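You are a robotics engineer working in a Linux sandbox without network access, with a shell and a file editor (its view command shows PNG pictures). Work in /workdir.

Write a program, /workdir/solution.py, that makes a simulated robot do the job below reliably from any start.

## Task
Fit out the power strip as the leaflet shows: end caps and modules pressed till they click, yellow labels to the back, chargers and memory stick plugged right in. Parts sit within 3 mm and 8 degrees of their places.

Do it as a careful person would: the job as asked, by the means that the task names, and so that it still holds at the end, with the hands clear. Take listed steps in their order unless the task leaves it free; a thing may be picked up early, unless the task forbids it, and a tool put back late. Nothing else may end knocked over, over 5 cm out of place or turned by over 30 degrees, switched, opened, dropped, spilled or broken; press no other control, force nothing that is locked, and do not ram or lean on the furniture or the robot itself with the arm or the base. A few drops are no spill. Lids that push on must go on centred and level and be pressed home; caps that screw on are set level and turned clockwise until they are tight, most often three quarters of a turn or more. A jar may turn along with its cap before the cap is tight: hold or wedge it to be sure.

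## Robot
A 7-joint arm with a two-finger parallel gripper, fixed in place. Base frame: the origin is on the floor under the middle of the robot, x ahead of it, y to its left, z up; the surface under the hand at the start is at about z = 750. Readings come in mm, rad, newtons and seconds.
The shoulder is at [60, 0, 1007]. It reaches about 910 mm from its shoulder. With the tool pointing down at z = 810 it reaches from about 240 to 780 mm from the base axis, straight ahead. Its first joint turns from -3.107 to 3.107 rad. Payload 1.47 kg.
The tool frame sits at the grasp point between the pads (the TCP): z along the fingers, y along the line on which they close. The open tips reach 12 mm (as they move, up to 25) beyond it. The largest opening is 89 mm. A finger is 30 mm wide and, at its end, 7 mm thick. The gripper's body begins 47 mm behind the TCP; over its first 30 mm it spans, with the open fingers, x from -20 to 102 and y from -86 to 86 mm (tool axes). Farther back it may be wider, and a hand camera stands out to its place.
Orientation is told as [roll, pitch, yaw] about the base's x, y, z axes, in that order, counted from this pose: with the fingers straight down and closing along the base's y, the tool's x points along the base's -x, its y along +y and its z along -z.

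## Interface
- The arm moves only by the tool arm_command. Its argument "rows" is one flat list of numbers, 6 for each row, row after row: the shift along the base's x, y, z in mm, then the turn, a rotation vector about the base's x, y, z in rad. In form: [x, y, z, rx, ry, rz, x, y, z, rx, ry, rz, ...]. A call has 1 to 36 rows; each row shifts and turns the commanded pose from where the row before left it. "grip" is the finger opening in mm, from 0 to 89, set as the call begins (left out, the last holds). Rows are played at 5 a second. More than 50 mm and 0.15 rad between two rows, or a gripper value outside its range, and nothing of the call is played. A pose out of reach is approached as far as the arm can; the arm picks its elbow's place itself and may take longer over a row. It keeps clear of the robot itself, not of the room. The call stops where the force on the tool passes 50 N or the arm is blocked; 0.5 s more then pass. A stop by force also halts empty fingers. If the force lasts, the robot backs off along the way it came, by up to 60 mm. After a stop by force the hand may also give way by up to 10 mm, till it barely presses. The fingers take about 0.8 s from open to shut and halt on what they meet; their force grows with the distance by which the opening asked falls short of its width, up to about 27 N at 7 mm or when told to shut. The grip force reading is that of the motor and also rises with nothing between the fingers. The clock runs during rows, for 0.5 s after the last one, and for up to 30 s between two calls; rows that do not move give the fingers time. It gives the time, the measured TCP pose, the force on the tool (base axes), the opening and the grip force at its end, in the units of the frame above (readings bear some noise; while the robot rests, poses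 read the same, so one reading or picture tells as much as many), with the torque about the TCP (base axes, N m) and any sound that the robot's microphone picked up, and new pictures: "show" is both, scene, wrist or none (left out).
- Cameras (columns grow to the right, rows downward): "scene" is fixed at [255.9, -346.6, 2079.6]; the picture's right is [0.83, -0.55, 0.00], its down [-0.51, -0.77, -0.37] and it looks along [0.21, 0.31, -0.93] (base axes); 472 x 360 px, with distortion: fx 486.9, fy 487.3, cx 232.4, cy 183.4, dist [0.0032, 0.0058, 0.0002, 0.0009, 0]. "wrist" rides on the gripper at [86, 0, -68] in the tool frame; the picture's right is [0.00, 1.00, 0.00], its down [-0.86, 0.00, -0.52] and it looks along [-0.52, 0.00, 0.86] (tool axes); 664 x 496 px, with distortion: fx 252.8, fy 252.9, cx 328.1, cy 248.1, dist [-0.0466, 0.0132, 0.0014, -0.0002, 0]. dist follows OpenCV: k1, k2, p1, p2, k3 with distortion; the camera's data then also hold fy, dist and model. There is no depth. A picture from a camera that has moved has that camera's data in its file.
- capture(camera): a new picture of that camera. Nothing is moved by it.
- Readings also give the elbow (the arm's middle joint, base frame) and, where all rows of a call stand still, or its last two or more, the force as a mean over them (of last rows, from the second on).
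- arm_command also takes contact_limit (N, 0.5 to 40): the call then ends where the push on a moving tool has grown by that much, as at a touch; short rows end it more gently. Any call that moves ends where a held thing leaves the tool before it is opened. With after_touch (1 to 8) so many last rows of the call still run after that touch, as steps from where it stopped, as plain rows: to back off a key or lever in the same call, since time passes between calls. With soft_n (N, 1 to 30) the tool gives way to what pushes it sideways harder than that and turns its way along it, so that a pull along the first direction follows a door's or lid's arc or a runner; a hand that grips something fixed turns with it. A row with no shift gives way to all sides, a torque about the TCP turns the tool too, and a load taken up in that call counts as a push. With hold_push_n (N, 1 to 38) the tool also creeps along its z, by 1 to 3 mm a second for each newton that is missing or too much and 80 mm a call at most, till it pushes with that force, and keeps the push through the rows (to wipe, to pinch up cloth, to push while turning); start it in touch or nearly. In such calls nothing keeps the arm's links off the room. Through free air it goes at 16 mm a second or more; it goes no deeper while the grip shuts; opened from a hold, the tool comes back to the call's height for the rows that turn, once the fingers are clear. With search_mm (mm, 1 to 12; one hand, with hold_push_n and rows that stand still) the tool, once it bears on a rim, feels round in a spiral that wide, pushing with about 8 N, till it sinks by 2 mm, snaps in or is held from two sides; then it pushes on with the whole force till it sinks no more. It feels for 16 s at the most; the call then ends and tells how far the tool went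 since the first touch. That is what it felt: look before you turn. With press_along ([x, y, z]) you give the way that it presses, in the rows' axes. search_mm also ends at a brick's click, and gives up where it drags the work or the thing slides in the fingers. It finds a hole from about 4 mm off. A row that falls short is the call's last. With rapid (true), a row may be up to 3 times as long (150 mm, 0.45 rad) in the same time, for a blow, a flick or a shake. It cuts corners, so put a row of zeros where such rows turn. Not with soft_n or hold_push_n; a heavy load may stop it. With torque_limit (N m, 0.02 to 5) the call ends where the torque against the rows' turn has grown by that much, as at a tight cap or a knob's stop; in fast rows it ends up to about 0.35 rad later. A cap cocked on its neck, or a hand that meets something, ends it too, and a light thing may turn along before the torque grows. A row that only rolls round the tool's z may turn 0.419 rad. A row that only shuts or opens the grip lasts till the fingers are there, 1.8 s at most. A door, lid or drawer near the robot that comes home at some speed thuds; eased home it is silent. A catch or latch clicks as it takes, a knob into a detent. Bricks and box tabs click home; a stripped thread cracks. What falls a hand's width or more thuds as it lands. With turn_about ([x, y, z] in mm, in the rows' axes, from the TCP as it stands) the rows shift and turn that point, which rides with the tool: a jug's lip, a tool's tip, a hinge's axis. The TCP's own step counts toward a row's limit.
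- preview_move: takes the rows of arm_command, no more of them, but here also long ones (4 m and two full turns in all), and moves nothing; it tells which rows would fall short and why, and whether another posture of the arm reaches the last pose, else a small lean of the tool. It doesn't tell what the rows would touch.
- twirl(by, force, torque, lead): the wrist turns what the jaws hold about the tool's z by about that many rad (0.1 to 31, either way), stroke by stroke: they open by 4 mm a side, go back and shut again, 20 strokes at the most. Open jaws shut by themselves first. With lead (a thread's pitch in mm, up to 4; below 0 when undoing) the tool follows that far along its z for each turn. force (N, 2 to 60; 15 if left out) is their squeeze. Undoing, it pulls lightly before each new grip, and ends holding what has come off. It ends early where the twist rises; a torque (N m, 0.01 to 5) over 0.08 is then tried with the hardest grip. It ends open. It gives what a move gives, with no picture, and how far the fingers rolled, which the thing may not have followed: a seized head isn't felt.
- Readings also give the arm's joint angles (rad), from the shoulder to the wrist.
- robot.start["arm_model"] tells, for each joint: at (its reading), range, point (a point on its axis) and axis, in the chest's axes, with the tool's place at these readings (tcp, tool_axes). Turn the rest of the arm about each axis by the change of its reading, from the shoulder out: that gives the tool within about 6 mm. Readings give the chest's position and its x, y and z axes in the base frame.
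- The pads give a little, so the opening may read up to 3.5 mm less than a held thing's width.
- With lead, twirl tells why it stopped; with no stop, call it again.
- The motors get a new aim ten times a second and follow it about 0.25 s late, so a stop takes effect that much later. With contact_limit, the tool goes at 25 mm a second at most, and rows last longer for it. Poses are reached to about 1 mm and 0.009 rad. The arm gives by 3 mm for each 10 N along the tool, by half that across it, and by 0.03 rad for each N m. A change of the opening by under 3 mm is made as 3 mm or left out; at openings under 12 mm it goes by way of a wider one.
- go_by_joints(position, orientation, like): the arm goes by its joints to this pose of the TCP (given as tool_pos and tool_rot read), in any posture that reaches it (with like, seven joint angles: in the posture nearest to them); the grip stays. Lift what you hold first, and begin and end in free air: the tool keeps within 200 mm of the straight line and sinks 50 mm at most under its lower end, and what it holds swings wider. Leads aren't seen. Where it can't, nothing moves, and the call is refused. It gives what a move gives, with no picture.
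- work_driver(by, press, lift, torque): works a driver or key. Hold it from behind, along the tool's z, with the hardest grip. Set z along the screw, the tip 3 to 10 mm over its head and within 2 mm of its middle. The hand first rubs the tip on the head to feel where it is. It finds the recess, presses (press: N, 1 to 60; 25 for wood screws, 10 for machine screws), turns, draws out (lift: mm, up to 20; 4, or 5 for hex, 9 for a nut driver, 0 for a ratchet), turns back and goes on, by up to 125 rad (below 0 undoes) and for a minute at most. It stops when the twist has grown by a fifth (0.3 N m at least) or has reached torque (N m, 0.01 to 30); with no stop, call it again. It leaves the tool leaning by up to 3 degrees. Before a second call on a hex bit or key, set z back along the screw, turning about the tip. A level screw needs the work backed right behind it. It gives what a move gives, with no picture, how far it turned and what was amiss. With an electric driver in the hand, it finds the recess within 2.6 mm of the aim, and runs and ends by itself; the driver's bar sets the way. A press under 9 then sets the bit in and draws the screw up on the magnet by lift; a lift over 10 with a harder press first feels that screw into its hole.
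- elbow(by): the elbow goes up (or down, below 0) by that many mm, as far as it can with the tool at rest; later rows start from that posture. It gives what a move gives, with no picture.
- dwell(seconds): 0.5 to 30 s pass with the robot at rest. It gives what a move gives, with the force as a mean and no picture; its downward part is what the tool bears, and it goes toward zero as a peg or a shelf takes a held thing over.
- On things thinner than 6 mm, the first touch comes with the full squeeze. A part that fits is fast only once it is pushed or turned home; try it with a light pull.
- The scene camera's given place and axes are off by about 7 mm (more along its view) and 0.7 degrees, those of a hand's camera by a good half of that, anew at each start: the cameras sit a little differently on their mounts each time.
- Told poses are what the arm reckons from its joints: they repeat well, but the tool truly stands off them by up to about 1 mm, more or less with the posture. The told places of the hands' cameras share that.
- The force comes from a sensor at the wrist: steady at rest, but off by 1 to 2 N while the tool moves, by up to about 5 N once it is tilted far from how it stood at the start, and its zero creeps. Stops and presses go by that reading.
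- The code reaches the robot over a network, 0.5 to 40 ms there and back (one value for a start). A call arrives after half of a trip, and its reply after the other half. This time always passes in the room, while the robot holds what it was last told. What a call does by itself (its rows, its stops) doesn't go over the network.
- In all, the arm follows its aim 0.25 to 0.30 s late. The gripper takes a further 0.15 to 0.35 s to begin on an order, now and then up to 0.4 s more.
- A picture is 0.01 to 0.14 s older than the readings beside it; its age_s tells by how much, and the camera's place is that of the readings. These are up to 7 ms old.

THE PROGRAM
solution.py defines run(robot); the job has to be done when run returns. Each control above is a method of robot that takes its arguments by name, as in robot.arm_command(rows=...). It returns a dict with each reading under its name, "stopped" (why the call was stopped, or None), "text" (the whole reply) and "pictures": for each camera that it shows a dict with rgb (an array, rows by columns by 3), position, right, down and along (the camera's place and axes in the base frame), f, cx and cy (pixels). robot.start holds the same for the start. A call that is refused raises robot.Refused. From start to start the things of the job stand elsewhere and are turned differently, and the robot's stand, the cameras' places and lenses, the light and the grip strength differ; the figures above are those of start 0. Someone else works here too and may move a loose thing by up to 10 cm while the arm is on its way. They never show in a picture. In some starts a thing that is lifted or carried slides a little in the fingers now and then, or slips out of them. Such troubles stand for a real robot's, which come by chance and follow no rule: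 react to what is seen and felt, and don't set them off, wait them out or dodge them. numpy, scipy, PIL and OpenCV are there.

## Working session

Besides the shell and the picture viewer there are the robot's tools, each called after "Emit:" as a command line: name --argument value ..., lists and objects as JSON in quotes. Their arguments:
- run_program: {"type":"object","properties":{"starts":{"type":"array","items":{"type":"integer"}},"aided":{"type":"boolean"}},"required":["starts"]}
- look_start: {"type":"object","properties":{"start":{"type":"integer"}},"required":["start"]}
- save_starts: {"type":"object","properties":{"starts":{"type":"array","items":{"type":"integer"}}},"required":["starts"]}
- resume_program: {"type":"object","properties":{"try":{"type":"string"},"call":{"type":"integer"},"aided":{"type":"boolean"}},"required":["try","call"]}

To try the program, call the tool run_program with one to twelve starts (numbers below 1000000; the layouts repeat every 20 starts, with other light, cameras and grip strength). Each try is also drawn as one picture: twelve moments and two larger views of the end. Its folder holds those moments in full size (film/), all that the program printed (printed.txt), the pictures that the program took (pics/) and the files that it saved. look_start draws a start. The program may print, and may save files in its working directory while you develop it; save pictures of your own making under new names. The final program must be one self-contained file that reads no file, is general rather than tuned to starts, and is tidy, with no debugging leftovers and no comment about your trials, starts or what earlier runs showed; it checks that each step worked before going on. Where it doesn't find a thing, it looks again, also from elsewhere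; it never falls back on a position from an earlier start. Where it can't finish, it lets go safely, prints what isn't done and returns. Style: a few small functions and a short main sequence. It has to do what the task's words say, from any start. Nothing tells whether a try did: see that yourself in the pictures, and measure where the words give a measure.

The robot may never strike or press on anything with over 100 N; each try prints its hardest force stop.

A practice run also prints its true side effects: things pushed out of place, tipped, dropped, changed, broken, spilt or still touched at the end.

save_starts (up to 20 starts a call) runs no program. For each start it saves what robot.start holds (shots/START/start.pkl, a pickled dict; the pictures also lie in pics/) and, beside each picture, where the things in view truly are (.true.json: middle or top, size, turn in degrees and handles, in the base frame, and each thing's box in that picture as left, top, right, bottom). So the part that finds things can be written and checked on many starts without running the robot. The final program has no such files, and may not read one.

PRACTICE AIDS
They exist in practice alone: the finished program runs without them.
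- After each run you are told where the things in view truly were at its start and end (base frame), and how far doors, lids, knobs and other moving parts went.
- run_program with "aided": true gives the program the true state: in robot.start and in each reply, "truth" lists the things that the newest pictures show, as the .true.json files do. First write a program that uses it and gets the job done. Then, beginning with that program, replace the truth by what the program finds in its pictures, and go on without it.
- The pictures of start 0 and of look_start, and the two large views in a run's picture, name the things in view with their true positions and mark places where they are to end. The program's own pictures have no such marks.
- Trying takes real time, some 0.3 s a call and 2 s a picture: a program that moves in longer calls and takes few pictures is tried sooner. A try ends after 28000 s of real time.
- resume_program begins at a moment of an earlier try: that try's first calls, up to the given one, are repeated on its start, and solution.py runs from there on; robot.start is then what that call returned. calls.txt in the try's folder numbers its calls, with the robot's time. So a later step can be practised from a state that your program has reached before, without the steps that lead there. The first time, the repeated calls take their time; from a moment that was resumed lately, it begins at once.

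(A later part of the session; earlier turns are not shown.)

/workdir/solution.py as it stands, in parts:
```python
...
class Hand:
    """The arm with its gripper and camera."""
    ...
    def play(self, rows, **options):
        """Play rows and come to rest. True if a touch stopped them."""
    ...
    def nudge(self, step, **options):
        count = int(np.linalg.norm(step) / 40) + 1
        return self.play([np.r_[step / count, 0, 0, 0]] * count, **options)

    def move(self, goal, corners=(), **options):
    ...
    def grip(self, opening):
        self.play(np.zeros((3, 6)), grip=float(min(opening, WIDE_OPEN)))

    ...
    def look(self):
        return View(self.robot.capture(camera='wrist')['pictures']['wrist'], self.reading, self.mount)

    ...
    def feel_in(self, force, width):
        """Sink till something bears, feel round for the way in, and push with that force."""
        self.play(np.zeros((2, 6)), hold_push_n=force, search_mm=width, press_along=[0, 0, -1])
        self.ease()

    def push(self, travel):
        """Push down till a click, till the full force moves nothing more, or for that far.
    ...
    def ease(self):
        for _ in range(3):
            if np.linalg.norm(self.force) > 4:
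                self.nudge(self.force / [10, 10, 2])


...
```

Emit:
run_program --starts '[400,401,402,403,404,405,406,407,408,409]' --aided false

```text
start 400: the program ran to its end; ended at 600 s after 363 calls; force stops 0; side effects: none; picture: runs/039_start400/film.png
truly, at the start (base frame, mm): power strip middle [586.0, 2.0, 771.0], turned -81.0 degrees; end cap middle [566.0, -240.0, 776.0], turned -97.0 degrees; end cap middle [566.0, -325.0, 776.0], turned -80.0 degrees; switch module middle [619.0, 327.0, 773.0], turned -80.0 degrees; white socket module middle [627.0, 249.0, 773.0], turned -90.0 degrees; orange socket module middle [610.0, 404.0, 773.0], turned -75.0 degrees; usb module middle [538.0, 288.0, 773.0], turned -87.0 degrees; network module middle [526.0, 397.0, 773.0], turned -79.0 degrees; video module middle [562.0, 229.0, 764.0], turned -104.0 degrees; blank module middle [532.0, 343.0, 773.0], turned -82.0 degrees; white charger middle [653.0, -295.0, 791.0], turned -90.0 degrees; black charger middle [653.0, -225.0, 791.0], turned -90.0 degrees; memory stick middle [653.0, -367.0, 791.0], turned -90.0 degrees; parts tray middle [599.0, 325.0, 755.0], turned -84.0 degrees
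truly, at the end (base frame, mm): power strip middle [586.0, 2.0, 771.0], turned -81.0 degrees; end cap middle [608.0, -127.0, 781.0], turned -81.0 degrees; end cap middle [565.0, 131.0, 781.0], turned -81.0 degrees; switch module middle [571.0, 93.0, 784.0], turned -81.0 degrees; white socket module middle [578.0, 48.0, 784.0], turned -81.0 degrees; orange socket module middle [586.0, 3.0, 784.0], turned -81.0 degrees; usb module middle [592.0, -31.0, 784.0], turned -80.0 degrees; network module middle [596.0, -54.0, 784.0], turned -81.0 degrees; video module middle [600.0, -77.0, 784.0], turned -81.0 degrees; blank module middle [604.0, -100.0, 783.0], turned -81.0 degrees; white charger middle [579.0, 48.0, 819.0], turned -81.0 degrees; black charger middle [586.0, 3.0, 819.0], turned -81.0 degrees; memory stick middle [592.0, -31.0, 819.0], turned -81.0 degrees; spray head middle [816.0, -236.0, 884.0], turned -71.0 degrees; spray trigger middle [826.0, -265.0, 960.0], turned to -0.0 degrees (shut 0.0, open 19.0); leaflet middle [861.0, 98.0, 883.0], turned -83.0 degrees
truly, parts that move: spray trigger turns from 0 (shut) to 19 (open) degrees: -0 at the start, -0 to -0 on the way, -0 at the end; spray nozzle turns from 0 (shut) to 90 (open) degrees: 0 at the start, 0 to 0 on the way, 0 at the end
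The strip is fitted out.

start 401: the program ran to its end; ended at 704 s after 441 calls; force stops 0; side effects: none; picture: runs/039_start401/film.png
truly, at the start (base frame, mm): power strip middle [620.0, 60.0, 771.0], turned -90.0 degrees; end cap middle [585.0, -225.0, 776.0], turned -84.0 degrees; end cap middle [604.0, -308.0, 776.0], turned -67.0 degrees; switch module middle [685.0, 365.0, 773.0], turned -86.0 degrees; white socket module middle [685.0, 287.0, 773.0], turned -96.0 degrees; orange socket module middle [685.0, 443.0, 773.0], turned -81.0 degrees; usb module middle [600.0, 335.0, 773.0], turned -93.0 degrees; network module middle [600.0, 445.0, 773.0], turned -85.0 degrees; video module middle [526.0, 155.0, 760.0], turned 17.0 degrees; blank module middle [600.0, 390.0, 773.0], turned -88.0 degrees; white charger middle [682.0, -259.0, 791.0], turned -77.0 degrees; black charger middle [667.0, -191.0, 791.0], turned -77.0 degrees; memory stick middle [699.0, -329.0, 791.0], turned -77.0 degrees; parts tray middle [665.0, 365.0, 755.0], turned -90.0 degrees
truly, at the end (base frame, mm): power strip middle [620.0, 60.0, 771.0], turned -90.0 degrees; end cap middle [620.0, 191.0, 781.0], turned -90.0 degrees; end cap middle [620.0, -71.0, 781.0], turned -90.0 degrees; switch module middle [620.0, 152.0, 784.0], turned -90.0 degrees; white socket module middle [620.0, 107.0, 784.0], turned -90.0 degrees; orange socket module middle [620.0, 61.0, 784.0], turned -90.0 degrees; usb module middle [620.0, 26.0, 783.0], turned -90.0 degrees; network module middle [620.0, 3.0, 785.0], turned -90.0 degrees; video module middle [620.0, -21.0, 784.0], turned -90.0 degrees; blank module middle [620.0, -44.0, 783.0], turned -90.0 degrees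; white charger middle [620.0, 107.0, 819.0], turned -90.0 degrees; black charger middle [620.0, 61.0, 819.0], turned -90.0 degrees; memory stick middle [620.0, 26.0, 818.0], turned -90.0 degrees; spray head middle [866.0, -186.0, 884.0], turned -71.0 degrees; leaflet middle [902.0, 150.0, 883.0], turned -88.0 degrees; spray trigger middle [876.0, -215.0, 960.0], turned to -0.0 degrees (shut 0.0, open 19.0)
truly, parts that move: spray trigger turns from 0 (shut) to 19 (open) degrees: -0 at the start, -0 to -0 on the way, -0 at the end; spray nozzle turns from 0 (shut) to 90 (open) degrees: 0 at the start, 0 to 0 on the way, 0 at the end
video module: it slipped out of the fingers; looking again
The strip is fitted out.

start 402: the program ran to its end; ended at 579 s after 354 calls; force stops 0; side effects: none; picture: runs/039_start402/film.png
truly, at the start (base frame, mm): power strip middle [520.0, 60.0, 771.0], turned -90.0 degrees; end cap middle [483.0, -222.0, 776.0], turned -109.0 degrees; end cap middle [465.0, -305.0, 776.0], turned -92.0 degrees; switch module middle [557.0, 379.0, 773.0], turned -91.0 degrees; white socket module middle [550.0, 301.0, 773.0], turned -101.0 degrees; orange socket module middle [563.0, 457.0, 773.0], turned -86.0 degrees; usb module middle [469.0, 356.0, 773.0], turned -98.0 degrees; network module middle [478.0, 466.0, 773.0], turned -90.0 degrees; video module middle [476.0, 297.0, 764.0], turned 82.0 degrees; blank module middle [474.0, 411.0, 773.0], turned -93.0 degrees; white charger middle [556.0, -295.0, 791.0], turned -102.0 degrees; black charger middle [572.0, -227.0, 791.0], turned -102.0 degrees; memory stick middle [541.0, -365.0, 791.0], turned -102.0 degrees; parts tray middle [537.0, 381.0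, 755.0], turned -95.0 degrees
truly, at the end (base frame, mm): power strip middle [520.0, 60.0, 771.0], turned -90.0 degrees; end cap middle [520.0, 191.0, 781.0], turned -90.0 degrees; end cap middle [520.0, -71.0, 781.0], turned -90.0 degrees; switch module middle [520.0, 152.0, 784.0], turned -90.0 degrees; white socket module middle [520.0, 107.0, 784.0], turned -90.0 degrees; orange socket module middle [520.0, 61.0, 784.0], turned -90.0 degrees; usb module middle [520.0, 26.0, 783.0], turned -90.0 degrees; network module middle [520.0, 3.0, 784.0], turned -90.0 degrees; video module middle [520.0, -21.0, 784.0], turned -90.0 degrees; blank module middle [520.0, -44.0, 784.0], turned -90.0 degrees; white charger middle [520.0, 107.0, 819.0], turned -90.0 degrees; black charger middle [520.0, 60.0, 819.0], turned -90.0 degrees; memory stick middle [521.0, 26.0, 820.0], turned -90.0 degrees; spray head middle [766.0, -186.0, 884.0], turned -71.0 degrees; leaflet middle [794.0, 163.0, 883.0], turned -94.0 degrees; spray trigger middle [776.0, -215.0, 960.0], turned to -0.0 degrees (shut 0.0, open 19.0)
truly, parts that move: spray trigger turns from 0 (shut) to 19 (open) degrees: -0 at the start, -0 to -0 on the way, -0 at the end; spray nozzle turns from 0 (shut) to 90 (open) degrees: 0 at the start, 0 to 0 on the way, 0 at the end
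The strip is fitted out.

start 403: the program ran to its end; ended at 589 s after 360 calls; force stops 0; side effects: none; picture: runs/039_start403/film.png
truly, at the start (base frame, mm): power strip middle [520.0, 60.0, 771.0], turned -90.0 degrees; end cap middle [518.0, -198.0, 776.0], turned -101.0 degrees; end cap middle [511.0, -282.0, 776.0], turned -84.0 degrees; switch module middle [585.0, 365.0, 773.0], turned -86.0 degrees; white socket module middle [585.0, 287.0, 773.0], turned -96.0 degrees; orange socket module middle [585.0, 443.0, 773.0], turned -81.0 degrees; usb module middle [500.0, 335.0, 773.0], turned -93.0 degrees; network module middle [500.0, 445.0, 773.0], turned -85.0 degrees; video module middle [404.0, 168.0, 760.0], turned -101.0 degrees; blank module middle [500.0, 390.0, 773.0], turned -88.0 degrees; white charger middle [600.0, -259.0, 791.0], turned -94.0 degrees; black charger middle [605.0, -189.0, 791.0], turned -94.0 degrees; memory stick middle [595.0, -331.0, 791.0], turned -94.0 degrees
truly, at the end (base frame, mm): power strip middle [520.0, 60.0, 771.0], turned -90.0 degrees; end cap middle [520.0, -71.0, 781.0], turned -90.0 degrees; end cap middle [520.0, 191.0, 781.0], turned -90.0 degrees; switch module middle [520.0, 152.0, 784.0], turned -90.0 degrees; white socket module middle [520.0, 107.0, 784.0], turned -90.0 degrees; orange socket module middle [520.0, 61.0, 784.0], turned -90.0 degrees; usb module middle [520.0, 26.0, 783.0], turned -90.0 degrees; network module middle [520.0, 3.0, 784.0], turned -90.0 degrees; video module middle [520.0, -21.0, 784.0], turned -90.0 degrees; blank module middle [520.0, -44.0, 784.0], turned -90.0 degrees; white charger middle [520.0, 106.0, 819.0], turned -90.0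 degrees; black charger middle [520.0, 61.0, 819.0], turned -90.0 degrees; memory stick middle [520.0, 26.0, 818.0], turned -89.0 degrees; spray head middle [766.0, -186.0, 884.0], turned -71.0 degrees; leaflet middle [794.0, 172.0, 883.0], turned -86.0 degrees; spray bottle middle [764.0, -181.0, 850.0], turned -71.0 degrees
truly, parts that move: spray trigger turns from 0 (shut) to 19 (open) degrees: -0 at the start, -0 to -0 on the way, -0 at the end; spray nozzle turns from 0 (shut) to 90 (open) degrees: 0 at the start, 0 to 0 on the way, 0 at the end
The strip is fitted out.

start 404: the program ran to its end; ended at 708 s after 432 calls; force stops 0; side effects: none; picture: runs/039_start404/film.png
truly, at the start (base frame, mm): power strip middle [545.0, -51.0, 771.0], turned -74.0 degrees; end cap middle [497.0, -318.0, 776.0], turned -106.0 degrees; end cap middle [483.0, -402.0, 776.0], turned -89.0 degrees; switch module middle [585.0, 265.0, 773.0], turned -86.0 degrees; white socket module middle [585.0, 187.0, 773.0], turned -96.0 degrees; orange socket module middle [585.0, 343.0, 773.0], turned -81.0 degrees; usb module middle [500.0, 235.0, 773.0], turned -93.0 degrees; network module middle [500.0, 345.0, 773.0], turned -85.0 degrees; video module middle [425.0, 159.0, 760.0], turned 27.0 degrees; blank module middle [500.0, 290.0, 773.0], turned -88.0 degrees; white charger middle [574.0, -386.0, 791.0], turned -99.0 degrees; black charger middle [585.0, -317.0, 791.0], turned -99.0 degrees; memory stick middle [562.0, -458.0, 791.0], turned -99.0 degrees; parts tray middle [565.0, 265.0, 755.0], turned -90.0 degrees
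truly, at the end (base frame, mm): power strip middle [544.0, -51.0, 771.0], turned -74.0 degrees; end cap middle [580.0, -177.0, 781.0], turned -74.0 degrees; end cap middle [508.0, 75.0, 781.0], turned -74.0 degrees; switch module middle [518.0, 38.0, 784.0], turned -74.0 degrees; white socket module middle [531.0, -6.0, 784.0], turned -74.0 degrees; orange socket module middle [544.0, -50.0, 784.0], turned -74.0 degrees; usb module middle [554.0, -84.0, 784.0], turned -74.0 degrees; network module middle [560.0, -106.0, 784.0], turned -74.0 degrees; video module middle [566.0, -128.0, 784.0], turned -74.0 degrees; blank module middle [573.0, -151.0, 783.0], turned -74.0 degrees; white charger middle [531.0, -7.0, 820.0], turned -74.0 degrees; black charger middle [544.0, -51.0, 819.0], turned -74.0 degrees; memory stick middle [554.0, -84.0, 818.0], turned -74.0 degrees; spray head middle [766.0, -286.0, 884.0], turned -71.0 degrees; spray trigger middle [776.0, -315.0, 960.0], turned to -0.0 degrees (shut 0.0, open 19.0); leaflet middle [797.0, 66.0, 883.0], turned -93.0 degrees
truly, parts that move: spray trigger turns from 0 (shut) to 19 (open) degrees: -0 at the start, -0 to -0 on the way, -0 at the end; spray nozzle turns from 0 (shut) to 90 (open) degrees: 0 at the start, 0 to 0 on the way, 0 at the end
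video module: the fingers met something beside it; looking again
video module: the fingers missed it; looking again
The strip is fitted out.

start 405: the program ran to its end; ended at 619 s after 371 calls; force stops 0; side effects: none; picture: runs/039_start405/film.png
truly, at the start (base frame, mm): power strip middle [570.0, 110.0, 771.0], turned -90.0 degrees; end cap middle [513.0, -149.0, 776.0], turned -91.0 degrees; end cap middle [523.0, -233.0, 776.0], turned -74.0 degrees; switch module middle [635.0, 415.0, 773.0], turned -86.0 degrees; white socket module middle [635.0, 337.0, 773.0], turned -96.0 degrees; orange socket module middle [635.0, 493.0, 773.0], turned -81.0 degrees; usb module middle [550.0, 385.0, 773.0], turned -93.0 degrees; network module middle [550.0, 495.0, 773.0], turned -85.0 degrees; video module middle [440.0, 218.0, 760.0], turned -75.0 degrees; blank module middle [550.0, 440.0, 773.0], turned -88.0 degrees; white charger middle [606.0, -194.0, 791.0], turned -84.0 degrees; black charger middle [598.0, -124.0, 791.0], turned -84.0 degrees; memory stick middle [614.0, -265.0, 791.0], turned -84.0 degrees; parts tray middle [615.0, 415.0, 755.0], turned -90.0 degrees
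truly, at the end (base frame, mm): power strip middle [570.0, 110.0, 771.0], turned -90.0 degrees; end cap middle [570.0, -21.0, 781.0], turned -90.0 degrees; end cap middle [570.0, 241.0, 781.0], turned -90.0 degrees; switch module middle [570.0, 202.0, 784.0], turned -90.0 degrees; white socket module middle [570.0, 157.0, 784.0], turned -90.0 degrees; orange socket module middle [570.0, 111.0, 784.0], turned -90.0 degrees; usb module middle [570.0, 76.0, 783.0], turned -90.0 degrees; network module middle [570.0, 53.0, 784.0], turned -90.0 degrees; video module middle [570.0, 29.0, 784.0], turned -90.0 degrees; blank module middle [570.0, 6.0, 783.0], turned -90.0 degrees; white charger middle [570.0, 157.0, 819.0], turned -90.0 degrees; black charger middle [570.0, 111.0, 819.0], turned -90.0 degrees; memory stick middle [570.0, 76.0, 819.0], turned -90.0 degrees; spray head middle [816.0, -136.0, 884.0], turned -71.0 degrees; spray trigger middle [826.0, -165.0, 960.0], turned to -0.0 degrees (shut 0.0, open 19.0); parts tray middle [581.0, -197.0, 763.0], turned -84.0 degrees
truly, parts that move: spray trigger turns from 0 (shut) to 19 (open) degrees: -0 at the start, -0 to -0 on the way, -0 at the end; spray nozzle turns from 0 (shut) to 90 (open) degrees: 0 at the start, 0 to 0 on the way, 0 at the end
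The strip is fitted out.

start 406: the program ran to its end; ended at 666 s after 401 calls; force stops 0; side effects: none; picture: runs/039_start406/film.png
truly, at the start (base frame, mm): power strip middle [520.0, 110.0, 771.0], turned -90.0 degrees; end cap middle [520.0, -131.0, 776.0], turned -99.0 degrees; end cap middle [517.0, -216.0, 776.0], turned -82.0 degrees; switch module middle [585.0, 415.0, 773.0], turned -86.0 degrees; white socket module middle [585.0, 337.0, 773.0], turned -96.0 degrees; orange socket module middle [585.0, 493.0, 773.0], turned -81.0 degrees; usb module middle [500.0, 385.0, 773.0], turned -93.0 degrees; network module middle [500.0, 495.0, 773.0], turned -85.0 degrees; video module middle [422.0, 226.0, 760.0], turned 83.0 degrees; blank module middle [500.0, 440.0, 773.0], turned -88.0 degrees; white charger middle [605.0, -190.0, 791.0], turned -92.0 degrees; black charger middle [608.0, -120.0, 791.0], turned -92.0 degrees; memory stick middle [602.0, -262.0, 791.0], turned -92.0 degrees; spray head middle [766.0, -136.0, 884.0], turned -71.0 degrees; parts tray middle [580.0, -189.0, 763.0], turned -92.0 degrees; spray trigger middle [776.0, -165.0, 960.0], turned to -0.0 degrees (shut 0.0, open 19.0)
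truly, at the end (base frame, mm): power strip middle [520.0, 110.0, 771.0], turned -90.0 degrees; end cap middle [520.0, -21.0, 781.0], turned -90.0 degrees; end cap middle [520.0, 241.0, 781.0], turned -90.0 degrees; switch module middle [520.0, 202.0, 784.0], turned -90.0 degrees; white socket module middle [520.0, 157.0, 784.0], turned -90.0 degrees; orange socket module middle [520.0, 111.0, 784.0], turned -90.0 degrees; usb module middle [520.0, 76.0, 783.0], turned -90.0 degrees; network module middle [520.0, 53.0, 784.0], turned -90.0 degrees; video module middle [520.0, 30.0, 784.0], turned -90.0 degrees; blank module middle [520.0, 6.0, 784.0], turned -90.0 degrees; white charger middle [520.0, 156.0, 819.0], turned -90.0 degrees; black charger middle [520.0, 111.0, 819.0], turned -90.0 degrees; memory stick middle [520.0, 76.0, 818.0], turned -90.0 degrees; spray head middle [766.0, -136.0, 884.0], turned -71.0 degrees; leaflet middle [790.0, 177.0, 883.0], turned -91.0 degrees; spray trigger middle [776.0, -165.0, 960.0], turned to -0.0 degrees (shut 0.0, open 19.0)
truly, parts that move: spray trigger turns from 0 (shut) to 19 (open) degrees: -0 at the start, -0 to -0 on the way, -0 at the end
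switch module: it slipped out of the fingers; looking again
The strip is fitted out.

start 407: the program ran to its end; ended at 602 s after 361 calls; force stops 0; side effects: none; picture: runs/039_start407/film.png
truly, at the start (base frame, mm): power strip middle [520.0, 10.0, 771.0], turned -90.0 degrees; end cap middle [484.0, -272.0, 776.0], turned -104.0 degrees; end cap middle [473.0, -356.0, 776.0], turned -87.0 degrees; switch module middle [585.0, 315.0, 773.0], turned -86.0 degrees; white socket module middle [585.0, 237.0, 773.0], turned -96.0 degrees; orange socket module middle [585.0, 393.0, 773.0], turned -81.0 degrees; usb module middle [500.0, 285.0, 773.0], turned -93.0 degrees; network module middle [500.0, 395.0, 773.0], turned -85.0 degrees; video module middle [382.0, 255.0, 760.0], turned 150.0 degrees; blank module middle [500.0, 340.0, 773.0], turned -88.0 degrees; white charger middle [563.0, -337.0, 791.0], turned -97.0 degrees; black charger middle [572.0, -268.0, 791.0], turned -97.0 degrees; memory stick middle [554.0, -409.0, 791.0], turned -97.0 degrees
truly, at the end (base frame, mm): power strip middle [520.0, 10.0, 771.0], turned -90.0 degrees; end cap middle [519.0, -121.0, 781.0], turned -90.0 degrees; end cap middle [520.0, 141.0, 781.0], turned -90.0 degrees; switch module middle [520.0, 102.0, 784.0], turned -90.0 degrees; white socket module middle [520.0, 56.0, 784.0], turned -90.0 degrees; orange socket module middle [520.0, 11.0, 784.0], turned -90.0 degrees; usb module middle [520.0, -24.0, 783.0], turned -90.0 degrees; network module middle [520.0, -47.0, 784.0], turned -90.0 degrees; video module middle [520.0, -71.0, 784.0], turned -90.0 degrees; blank module middle [520.0, -94.0, 784.0], turned -90.0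 degrees; white charger middle [520.0, 56.0, 819.0], turned -90.0 degrees; black charger middle [520.0, 10.0, 819.0], turned -90.0 degrees; memory stick middle [520.0, -24.0, 818.0], turned -90.0 degrees; spray head middle [766.0, -236.0, 884.0], turned -71.0 degrees; leaflet middle [817.0, 68.0, 883.0], turned -97.0 degrees; spray trigger middle [776.0, -265.0, 960.0], turned to -0.0 degrees (shut 0.0, open 19.0)
truly, parts that move: spray trigger turns from 0 (shut) to 19 (open) degrees: -0 at the start, -0 to -0 on the way, -0 at the end; spray nozzle turns from 0 (shut) to 90 (open) degrees: 0 at the start, 0 to 0 on the way, 0 at the end
The strip is fitted out.

start 408: the program ran to its end; ended at 629 s after 380 calls; force stops 0; side effects: none; picture: runs/039_start408/film.png
truly, at the start (base frame, mm): power strip middle [584.0, 39.0, 771.0], turned 47.0 degrees; end cap middle [524.0, -211.0, 776.0], turned -97.0 degrees; end cap middle [524.0, -296.0, 776.0], turned -80.0 degrees; switch module middle [635.0, 365.0, 773.0], turned -86.0 degrees; white socket module middle [635.0, 287.0, 773.0], turned -96.0 degrees; orange socket module middle [635.0, 443.0, 773.0], turned -81.0 degrees; usb module middle [550.0, 335.0, 773.0], turned -93.0 degrees; network module middle [550.0, 445.0, 773.0], turned -85.0 degrees; video module middle [446.0, 255.0, 760.0], turned 161.0 degrees; blank module middle [550.0, 390.0, 773.0], turned -88.0 degrees; white charger middle [611.0, -266.0, 791.0], turned -90.0 degrees; black charger middle [611.0, -196.0, 791.0], turned -90.0 degrees; memory stick middle [611.0, -338.0, 791.0], turned -90.0 degrees; parts tray middle [615.0, 365.0, 755.0], turned -90.0 degrees
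truly, at the end (base frame, mm): power strip middle [584.0, 39.0, 771.0], turned 47.0 degrees; end cap middle [495.0, -57.0, 781.0], turned 47.0 degrees; end cap middle [673.0, 135.0, 781.0], turned 47.0 degrees; switch module middle [521.0, -29.0, 784.0], turned 47.0 degrees; white socket module middle [553.0, 5.0, 784.0], turned 47.0 degrees; orange socket module middle [584.0, 38.0, 784.0], turned 47.0 degrees; usb module middle [607.0, 63.0, 783.0], turned 47.0 degrees; network module middle [623.0, 81.0, 784.0], turned 47.0 degrees; video module middle [639.0, 98.0, 784.0], turned 47.0 degrees; blank module middle [655.0, 115.0, 784.0], turned 47.0 degrees; white charger middle [553.0, 5.0, 819.0], turned 47.0 degrees; black charger middle [584.0, 39.0, 819.0], turned 47.0 degrees; memory stick middle [608.0, 63.0, 818.0], turned 47.0 degrees; leaflet middle [855.0, 110.0, 883.0], turned -86.0 degrees; spray head middle [816.0, -186.0, 884.0], turned -71.0 degrees; spray trigger middle [826.0, -215.0, 960.0], turned to -0.0 degrees (shut 0.0, open 19.0)
truly, parts that move: spray trigger turns from 0 (shut) to 19 (open) degrees: -0 at the start, -0 to -0 on the way, -0 at the end; spray nozzle turns from 0 (shut) to 90 (open) degrees: 0 at the start, 0 to 0 on the way, 0 at the end
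The strip is fitted out.

start 409: the program ran to its end; ended at 617 s after 385 calls; force stops 0; side effects: none; picture: runs/039_start409/film.png
truly, at the start (base frame, mm): power strip middle [540.0, -30.0, 771.0], turned -99.0 degrees; end cap middle [509.0, -299.0, 776.0], turned -109.0 degrees; end cap middle [491.0, -383.0, 776.0], turned -92.0 degrees; switch module middle [561.0, 311.0, 773.0], turned -75.0 degrees; white socket module middle [575.0, 235.0, 773.0], turned -85.0 degrees; orange socket module middle [547.0, 388.0, 773.0], turned -70.0 degrees; usb module middle [483.0, 266.0, 773.0], turned -82.0 degrees; network module middle [463.0, 375.0, 773.0], turned -74.0 degrees; video module middle [414.0, 178.0, 760.0], turned 0.0 degrees; blank module middle [473.0, 321.0, 773.0], turned -77.0 degrees; white charger middle [583.0, -371.0, 791.0], turned -102.0 degrees; black charger middle [597.0, -302.0, 791.0], turned -102.0 degrees; memory stick middle [568.0, -441.0, 791.0], turned -102.0 degrees; spray head middle [766.0, -286.0, 884.0], turned -71.0 degrees; parts tray middle [558.0, -366.0, 763.0], turned -102.0 degrees; spray trigger middle [776.0, -315.0, 960.0], turned to -0.0 degrees (shut 0.0, open 19.0)
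truly, at the end (base frame, mm): power strip middle [540.0, -30.0, 771.0], turned -99.0 degrees; end cap middle [519.0, -159.0, 781.0], turned -99.0 degrees; end cap middle [561.0, 99.0, 781.0], turned -99.0 degrees; switch module middle [554.0, 61.0, 783.0], turned -99.0 degrees; white socket module middle [547.0, 16.0, 784.0], turned -99.0 degrees; orange socket module middle [540.0, -29.0, 784.0], turned -99.0 degrees; usb module middle [535.0, -63.0, 783.0], turned -99.0 degrees; network module middle [531.0, -86.0, 784.0], turned -99.0 degrees; video module middle [527.0, -109.0, 784.0], turned -99.0 degrees; blank module middle [523.0, -132.0, 783.0], turned -99.0 degrees; white charger middle [547.0, 16.0, 819.0], turned -99.0 degrees; black charger middle [540.0, -29.0, 819.0], turned -99.0 degrees; memory stick middle [535.0, -63.0, 818.0], turned -100.0 degrees; spray head middle [766.0, -286.0, 884.0], turned -71.0 degrees; leaflet middle [812.0, 23.0, 883.0], turned -87.0 degrees; spray trigger middle [776.0, -315.0, 960.0], turned to -0.0 degrees (shut 0.0, open 19.0)
truly, parts that move: spray trigger turns from 0 (shut) to 19 (open) degrees: -0 at the start, -0 to -0 on the way, -0 at the end
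The strip is fitted out.
```

```bash
cd /workdir && tail -26 runs/039_start402/calls.txt | tr '\n' ';'; echo; grep -h -E "inserted|pressed" runs/0[23]*/log.txt 2>/dev/null | grep -E "stick|charger" | sed -E 's/@[0-9]+ //' | awk '{k=$1" "$2" "$3" "$4; n[k]++; s[k]+=$7; if(!(k in mx)||$7>mx[k])mx[k]=$7; if(!(k in mn)||$7<mn[k])mn[k]=$7} END{for(k in n) print k, n[k], "mean", s[k]/n[k], "min", mn[k], "max", mx[k]}' | sort
```

```text
329 532.2 s arm_command;330 532.3 s capture;331 536.6 s arm_command;332 536.6 s capture;333 539.4 s arm_command;334 542.2 s arm_command;335 544.0 s arm_command;336 545.8 s arm_command;337 547.0 s arm_command;338 550.1 s arm_command;339 552.7 s arm_command;340 552.7 s capture;341 553.9 s arm_command;342 554.9 s arm_command;343 556.4 s arm_command;344 567.1 s arm_command;345 568.1 s arm_command;346 569.1 s arm_command;347 570.1 s arm_command;348 571.0 s arm_command;349 572.0 s arm_command;350 573.8 s arm_command;351 575.0 s arm_command;352 577.4 s arm_command;353 577.4 s capture;354 579.0 s arm_command;
inserted black charger False 12 mean 5.0725 min 4.06 max 6.74
inserted black charger True 30 mean -1.184 min -2.71 max 2.25
inserted memory stick False 2 mean 1.4 min -7.52 max 10.32
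inserted memory stick True 33 mean -1.04424 min -8.81 max 2.32
inserted white charger True 39 mean 0.412564 min -1.71 max 2.3
pressed black charger True 15 mean 0.814667 min 0.21 max 1.96
pressed memory stick False 2 mean -1.955 min -4.99 max 1.08
pressed white charger False 5 mean -5.01 min -5.75 max -4.65
pressed white charger True 5 mean 0.85 min -0.16 max 2.19
```

```bash
cd /workdir && grep -l "pressed white charger False" runs/0[23]*/log.txt; cp final_v3.py solution.py; cat >> solution.py <<'E'


def run(robot):
    hand = Hand(robot)
    def say(tag):
        r = hand.reading; print(tag, r['time_s'], r['tool_pos'], r['wrist_force'], r['opening'], [l[:200] for l in r['text'].split('\n') if l.split(':')[0] not in ('time_s','tool_pos','tool_rot','wrist_force','moment','opening','grip_force','joint angles','elbow','chest position','chest axes') and not l.startswith(('joints allow','mean'))])
    say('start')
    hand.play(np.zeros((2, 6)), hold_push_n=14, search_mm=3, press_along=[0, 0, -1]); say('search')
    for _ in range(5):
        hand.nudge(-2 * Z); say('push')
    hand.ease(); say('ease')
    hand.grip(hand.opening + 10); hand.nudge(45 * Z); hand.grip(89); hand.look()
E
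```

```text
runs/026_start184/log.txt
```

Emit:
resume_program --try "039_start402" --call 343

```text
start 402: the program ran to its end; ended at 578 s after 11 calls; force stops 0; side effects: none; picture: runs/040_start402/film.png
truly, at the start (base frame, mm): power strip middle [520.0, 60.0, 771.0], turned -90.0 degrees; end cap middle [483.0, -222.0, 776.0], turned -109.0 degrees; end cap middle [465.0, -305.0, 776.0], turned -92.0 degrees; switch module middle [557.0, 379.0, 773.0], turned -91.0 degrees; white socket module middle [550.0, 301.0, 773.0], turned -101.0 degrees; orange socket module middle [563.0, 457.0, 773.0], turned -86.0 degrees; usb module middle [469.0, 356.0, 773.0], turned -98.0 degrees; network module middle [478.0, 466.0, 773.0], turned -90.0 degrees; video module middle [476.0, 297.0, 764.0], turned 82.0 degrees; blank module middle [474.0, 411.0, 773.0], turned -93.0 degrees; white charger middle [556.0, -295.0, 791.0], turned -102.0 degrees; black charger middle [572.0, -227.0, 791.0], turned -102.0 degrees; memory stick middle [541.0, -365.0, 791.0], turned -102.0 degrees; parts tray middle [537.0, 381.0, 755.0], turned -95.0 degrees
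truly, at the end (base frame, mm): power strip middle [520.0, 60.0, 771.0], turned -90.0 degrees; end cap middle [520.0, 191.0, 781.0], turned -90.0 degrees; end cap middle [520.0, -71.0, 781.0], turned -90.0 degrees; switch module middle [520.0, 152.0, 784.0], turned -90.0 degrees; white socket module middle [520.0, 107.0, 784.0], turned -90.0 degrees; orange socket module middle [520.0, 61.0, 784.0], turned -90.0 degrees; usb module middle [520.0, 26.0, 783.0], turned -90.0 degrees; network module middle [520.0, 3.0, 784.0], turned -90.0 degrees; video module middle [520.0, -21.0, 784.0], turned -90.0 degrees; blank module middle [520.0, -44.0, 784.0], turned -90.0 degrees; white charger middle [520.0, 107.0, 819.0], turned -90.0 degrees; black charger middle [520.0, 60.0, 819.0], turned -90.0 degrees; memory stick middle [519.0, 26.0, 820.0], turned -90.0 degrees; leaflet middle [794.0, 163.0, 883.0], turned -94.0 degrees; spray bottle middle [764.0, -181.0, 850.0], turned -71.0 degrees; spray head middle [766.0, -186.0, 884.0], turned -71.0 degrees
truly, parts that move: spray trigger turns from 0 (shut) to 19 (open) degrees: -0 at the start, -0 to -0 on the way, -0 at the end; spray nozzle turns from 0 (shut) to 90 (open) degrees: 0 at the start, 0 to 0 on the way, 0 at the end
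start 556.4 [519.9, 20.3, 852.8] [0.0, 0.4, -1.6] 18.0 ["stopped in row 2: the force on the tool changed by as much as was asked; the commanded pose now lies on the row's line, as far along as the tool got"]
search 567.1 [517.2, 18.2, 848.6] [0.3, 0.5, 0.4] 18.0 ['the tool went since the first touch: [-3.2, -2.1, -3.6]', 'stopped in row 3: it sank and bears again, or is held from two sides; the commanded pose is now the measured one']
push 568.1 [517.3, 18.2, 848.6] [-1.6, 0.4, 4.5] 18.0 []
push 569.1 [517.3, 18.1, 848.6] [-3.5, 0.4, 8.4] 18.0 []
push 570.0 [517.4, 18.1, 848.6] [-5.4, 0.3, 12.2] 18.0 []
push 571.0 [517.5, 18.1, 848.1] [-6.9, 0.3, 15.2] 18.0 []
push 572.0 [517.6, 18.2, 847.1] [-7.8, 0.2, 17.3] 18.0 []
ease 573.0 [517.3, 18.3, 847.0] [2.4, 0.1, -0.1] 18.0 []
```

```bash
cd /workdir && cp final_v3.py solution.py; cat >> solution.py <<'E'


def run(robot):
    hand = Hand(robot)
    play = hand.play
    def spy(rows, **o):
        try: return play(rows, **o)
        finally:
            r = hand.reading; print(np.round(np.sum(rows, 0)[:3], 1), r['time_s'], r['tool_pos'], r['wrist_force'], r['opening'], [l[:70] for l in r['text'].split('\n') if l.split(':')[0] not in ('time_s','tool_pos','tool_rot','wrist_force','moment','opening','grip_force','joint angles','elbow','chest position','chest axes') and not l.startswith(('joints allow','mean'))])
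    hand.play = spy
    hand.feel_in(14, 3)
    hand.move(hand.pose)
    hand.push(12)
    print('clicks', hand.clicks)
    hand.push(6)
    hand.grip(hand.opening + 10); hand.nudge(45 * Z); hand.grip(89); hand.look()
E
```

```text
(no output)
```

Emit:
resume_program --try "039_start402" --call 343

```text
start 402: the program ran to its end; ended at 590 s after 25 calls; force stops 0; side effects: none; picture: runs/041_start402/film.png
truly, at the start (base frame, mm): power strip middle [520.0, 60.0, 771.0], turned -90.0 degrees; end cap middle [483.0, -222.0, 776.0], turned -109.0 degrees; end cap middle [465.0, -305.0, 776.0], turned -92.0 degrees; switch module middle [557.0, 379.0, 773.0], turned -91.0 degrees; white socket module middle [550.0, 301.0, 773.0], turned -101.0 degrees; orange socket module middle [563.0, 457.0, 773.0], turned -86.0 degrees; usb module middle [469.0, 356.0, 773.0], turned -98.0 degrees; network module middle [478.0, 466.0, 773.0], turned -90.0 degrees; video module middle [476.0, 297.0, 764.0], turned 82.0 degrees; blank module middle [474.0, 411.0, 773.0], turned -93.0 degrees; white charger middle [556.0, -295.0, 791.0], turned -102.0 degrees; black charger middle [572.0, -227.0, 791.0], turned -102.0 degrees; memory stick middle [541.0, -365.0, 791.0], turned -102.0 degrees; parts tray middle [537.0, 381.0, 755.0], turned -95.0 degrees
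truly, at the end (base frame, mm): power strip middle [520.0, 60.0, 771.0], turned -90.0 degrees; end cap middle [520.0, 191.0, 781.0], turned -90.0 degrees; end cap middle [520.0, -71.0, 781.0], turned -90.0 degrees; switch module middle [520.0, 152.0, 784.0], turned -90.0 degrees; white socket module middle [520.0, 107.0, 784.0], turned -90.0 degrees; orange socket module middle [520.0, 61.0, 784.0], turned -90.0 degrees; usb module middle [520.0, 26.0, 783.0], turned -90.0 degrees; network module middle [520.0, 3.0, 784.0], turned -90.0 degrees; video module middle [520.0, -21.0, 784.0], turned -90.0 degrees; blank module middle [520.0, -44.0, 784.0], turned -90.0 degrees; white charger middle [520.0, 107.0, 819.0], turned -90.0 degrees; black charger middle [520.0, 60.0, 819.0], turned -90.0 degrees; memory stick middle [520.0, 27.0, 819.0], turned -90.0 degrees; leaflet middle [794.0, 163.0, 883.0], turned -94.0 degrees; spray bottle middle [764.0, -181.0, 850.0], turned -71.0 degrees; parts tray middle [532.0, -289.0, 763.0], turned -102.0 degrees
[0. 0. 0.] 564.1 [517.6, 21.1, 847.9] [0.2, 0.7, -0.2] 18.0 ['the tool went since the first touch: [-2.9, 0.8, -4.1]', 'stopped in row 3: it sank and bears again, or is held from two sides; ']
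[0. 0. 0.] 565.1 [517.7, 21.1, 847.9] [0.3, 0.4, 0.3] 18.0 []
[  0.   0. -12.] 566.1 [517.6, 21.1, 847.9] [0.1, 0.3, 0.6] 18.0 ['stopped in row 1: the force on the tool changed by as much as was aske']
[ 0.  0. -3.] 567.1 [517.7, 21.1, 847.9] [-2.7, 0.1, 6.4] 18.0 []
[-0.3  0.  -3. ] 568.0 [517.9, 21.0, 847.9] [-5.6, 0.0, 12.3] 18.0 []
[-0.6  0.  -3. ] 569.0 [517.8, 21.0, 847.5] [-5.3, -0.8, 16.2] 18.0 []
[-0.5 -0.1 -3. ] 570.0 [518.4, 20.8, 845.8] [-6.2, -1.0, 19.0] 18.0 ['heard: snap']
[-0.6 -0.1  9.5] 571.0 [517.9, 20.8, 846.0] [4.0, 0.0, 0.4] 18.0 []
[0.4 0.  0.2] 572.0 [517.4, 20.8, 846.1] [4.0, 0.1, 0.2] 18.0 []
[0.4 0.  0.1] 573.0 [517.5, 20.8, 846.1] [3.5, -0.5, -1.0] 18.0 []
clicks 1
[ 0.  0. -6.] 574.0 [517.6, 20.8, 846.1] [0.8, -0.1, 0.9] 18.0 ['stopped in row 2: the force on the tool changed by as much as was aske']
[ 0.1 -0.  -3. ] 574.9 [517.7, 20.8, 846.1] [-2.1, -0.2, 6.5] 18.0 []
[-0.2 -0.  -3. ] 575.9 [517.8, 20.7, 846.1] [-5.1, -0.5, 12.3] 18.0 []
[-0.5 -0.  -3. ] 576.9 [517.8, 20.6, 846.0] [-6.1, -0.1, 17.3] 18.0 []
[-0.6 -0.  -3. ] 577.9 [518.3, 20.9, 845.7] [-7.3, -1.3, 22.2] 18.0 []
[-0.7 -0.1 -3. ] 578.9 [518.5, 21.0, 844.3] [-7.6, -1.0, 24.9] 18.4 []
[-0.8 -0.1 -3. ] 579.8 [518.5, 20.9, 841.6] [-5.8, -0.3, 24.1] 18.0 []
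[-0.6 -0.  -3. ] 580.8 [518.4, 20.8, 839.7] [-4.5, -0.4, 25.3] 18.0 []
[-0.4 -0.  12.6] 581.8 [517.6, 21.0, 840.1] [5.6, 0.3, 1.2] 18.0 []
[0.6 0.  0.6] 582.8 [517.7, 21.0, 840.1] [4.8, 0.8, 1.2] 18.0 []
[0.5 0.1 0.6] 583.8 [517.7, 21.0, 840.1] [4.1, 0.2, 0.1] 18.0 []
[0. 0. 0.] 586.2 [517.8, 21.0, 840.2] [-0.1, 0.5, 0.4] 28.1 []
[ 0.  0. 45.] 587.4 [514.8, 20.8, 884.2] [0.1, 0.4, 0.0] 28.1 []
[0. 0. 0.] 589.5 [515.0, 21.0, 884.2] [0.1, 0.5, 0.1] 88.8 []
```

```bash
cd /workdir && cp final_v3.py solution.py && cmp solution.py runs/039_start400/solution.py && echo same
```

```text
same
```

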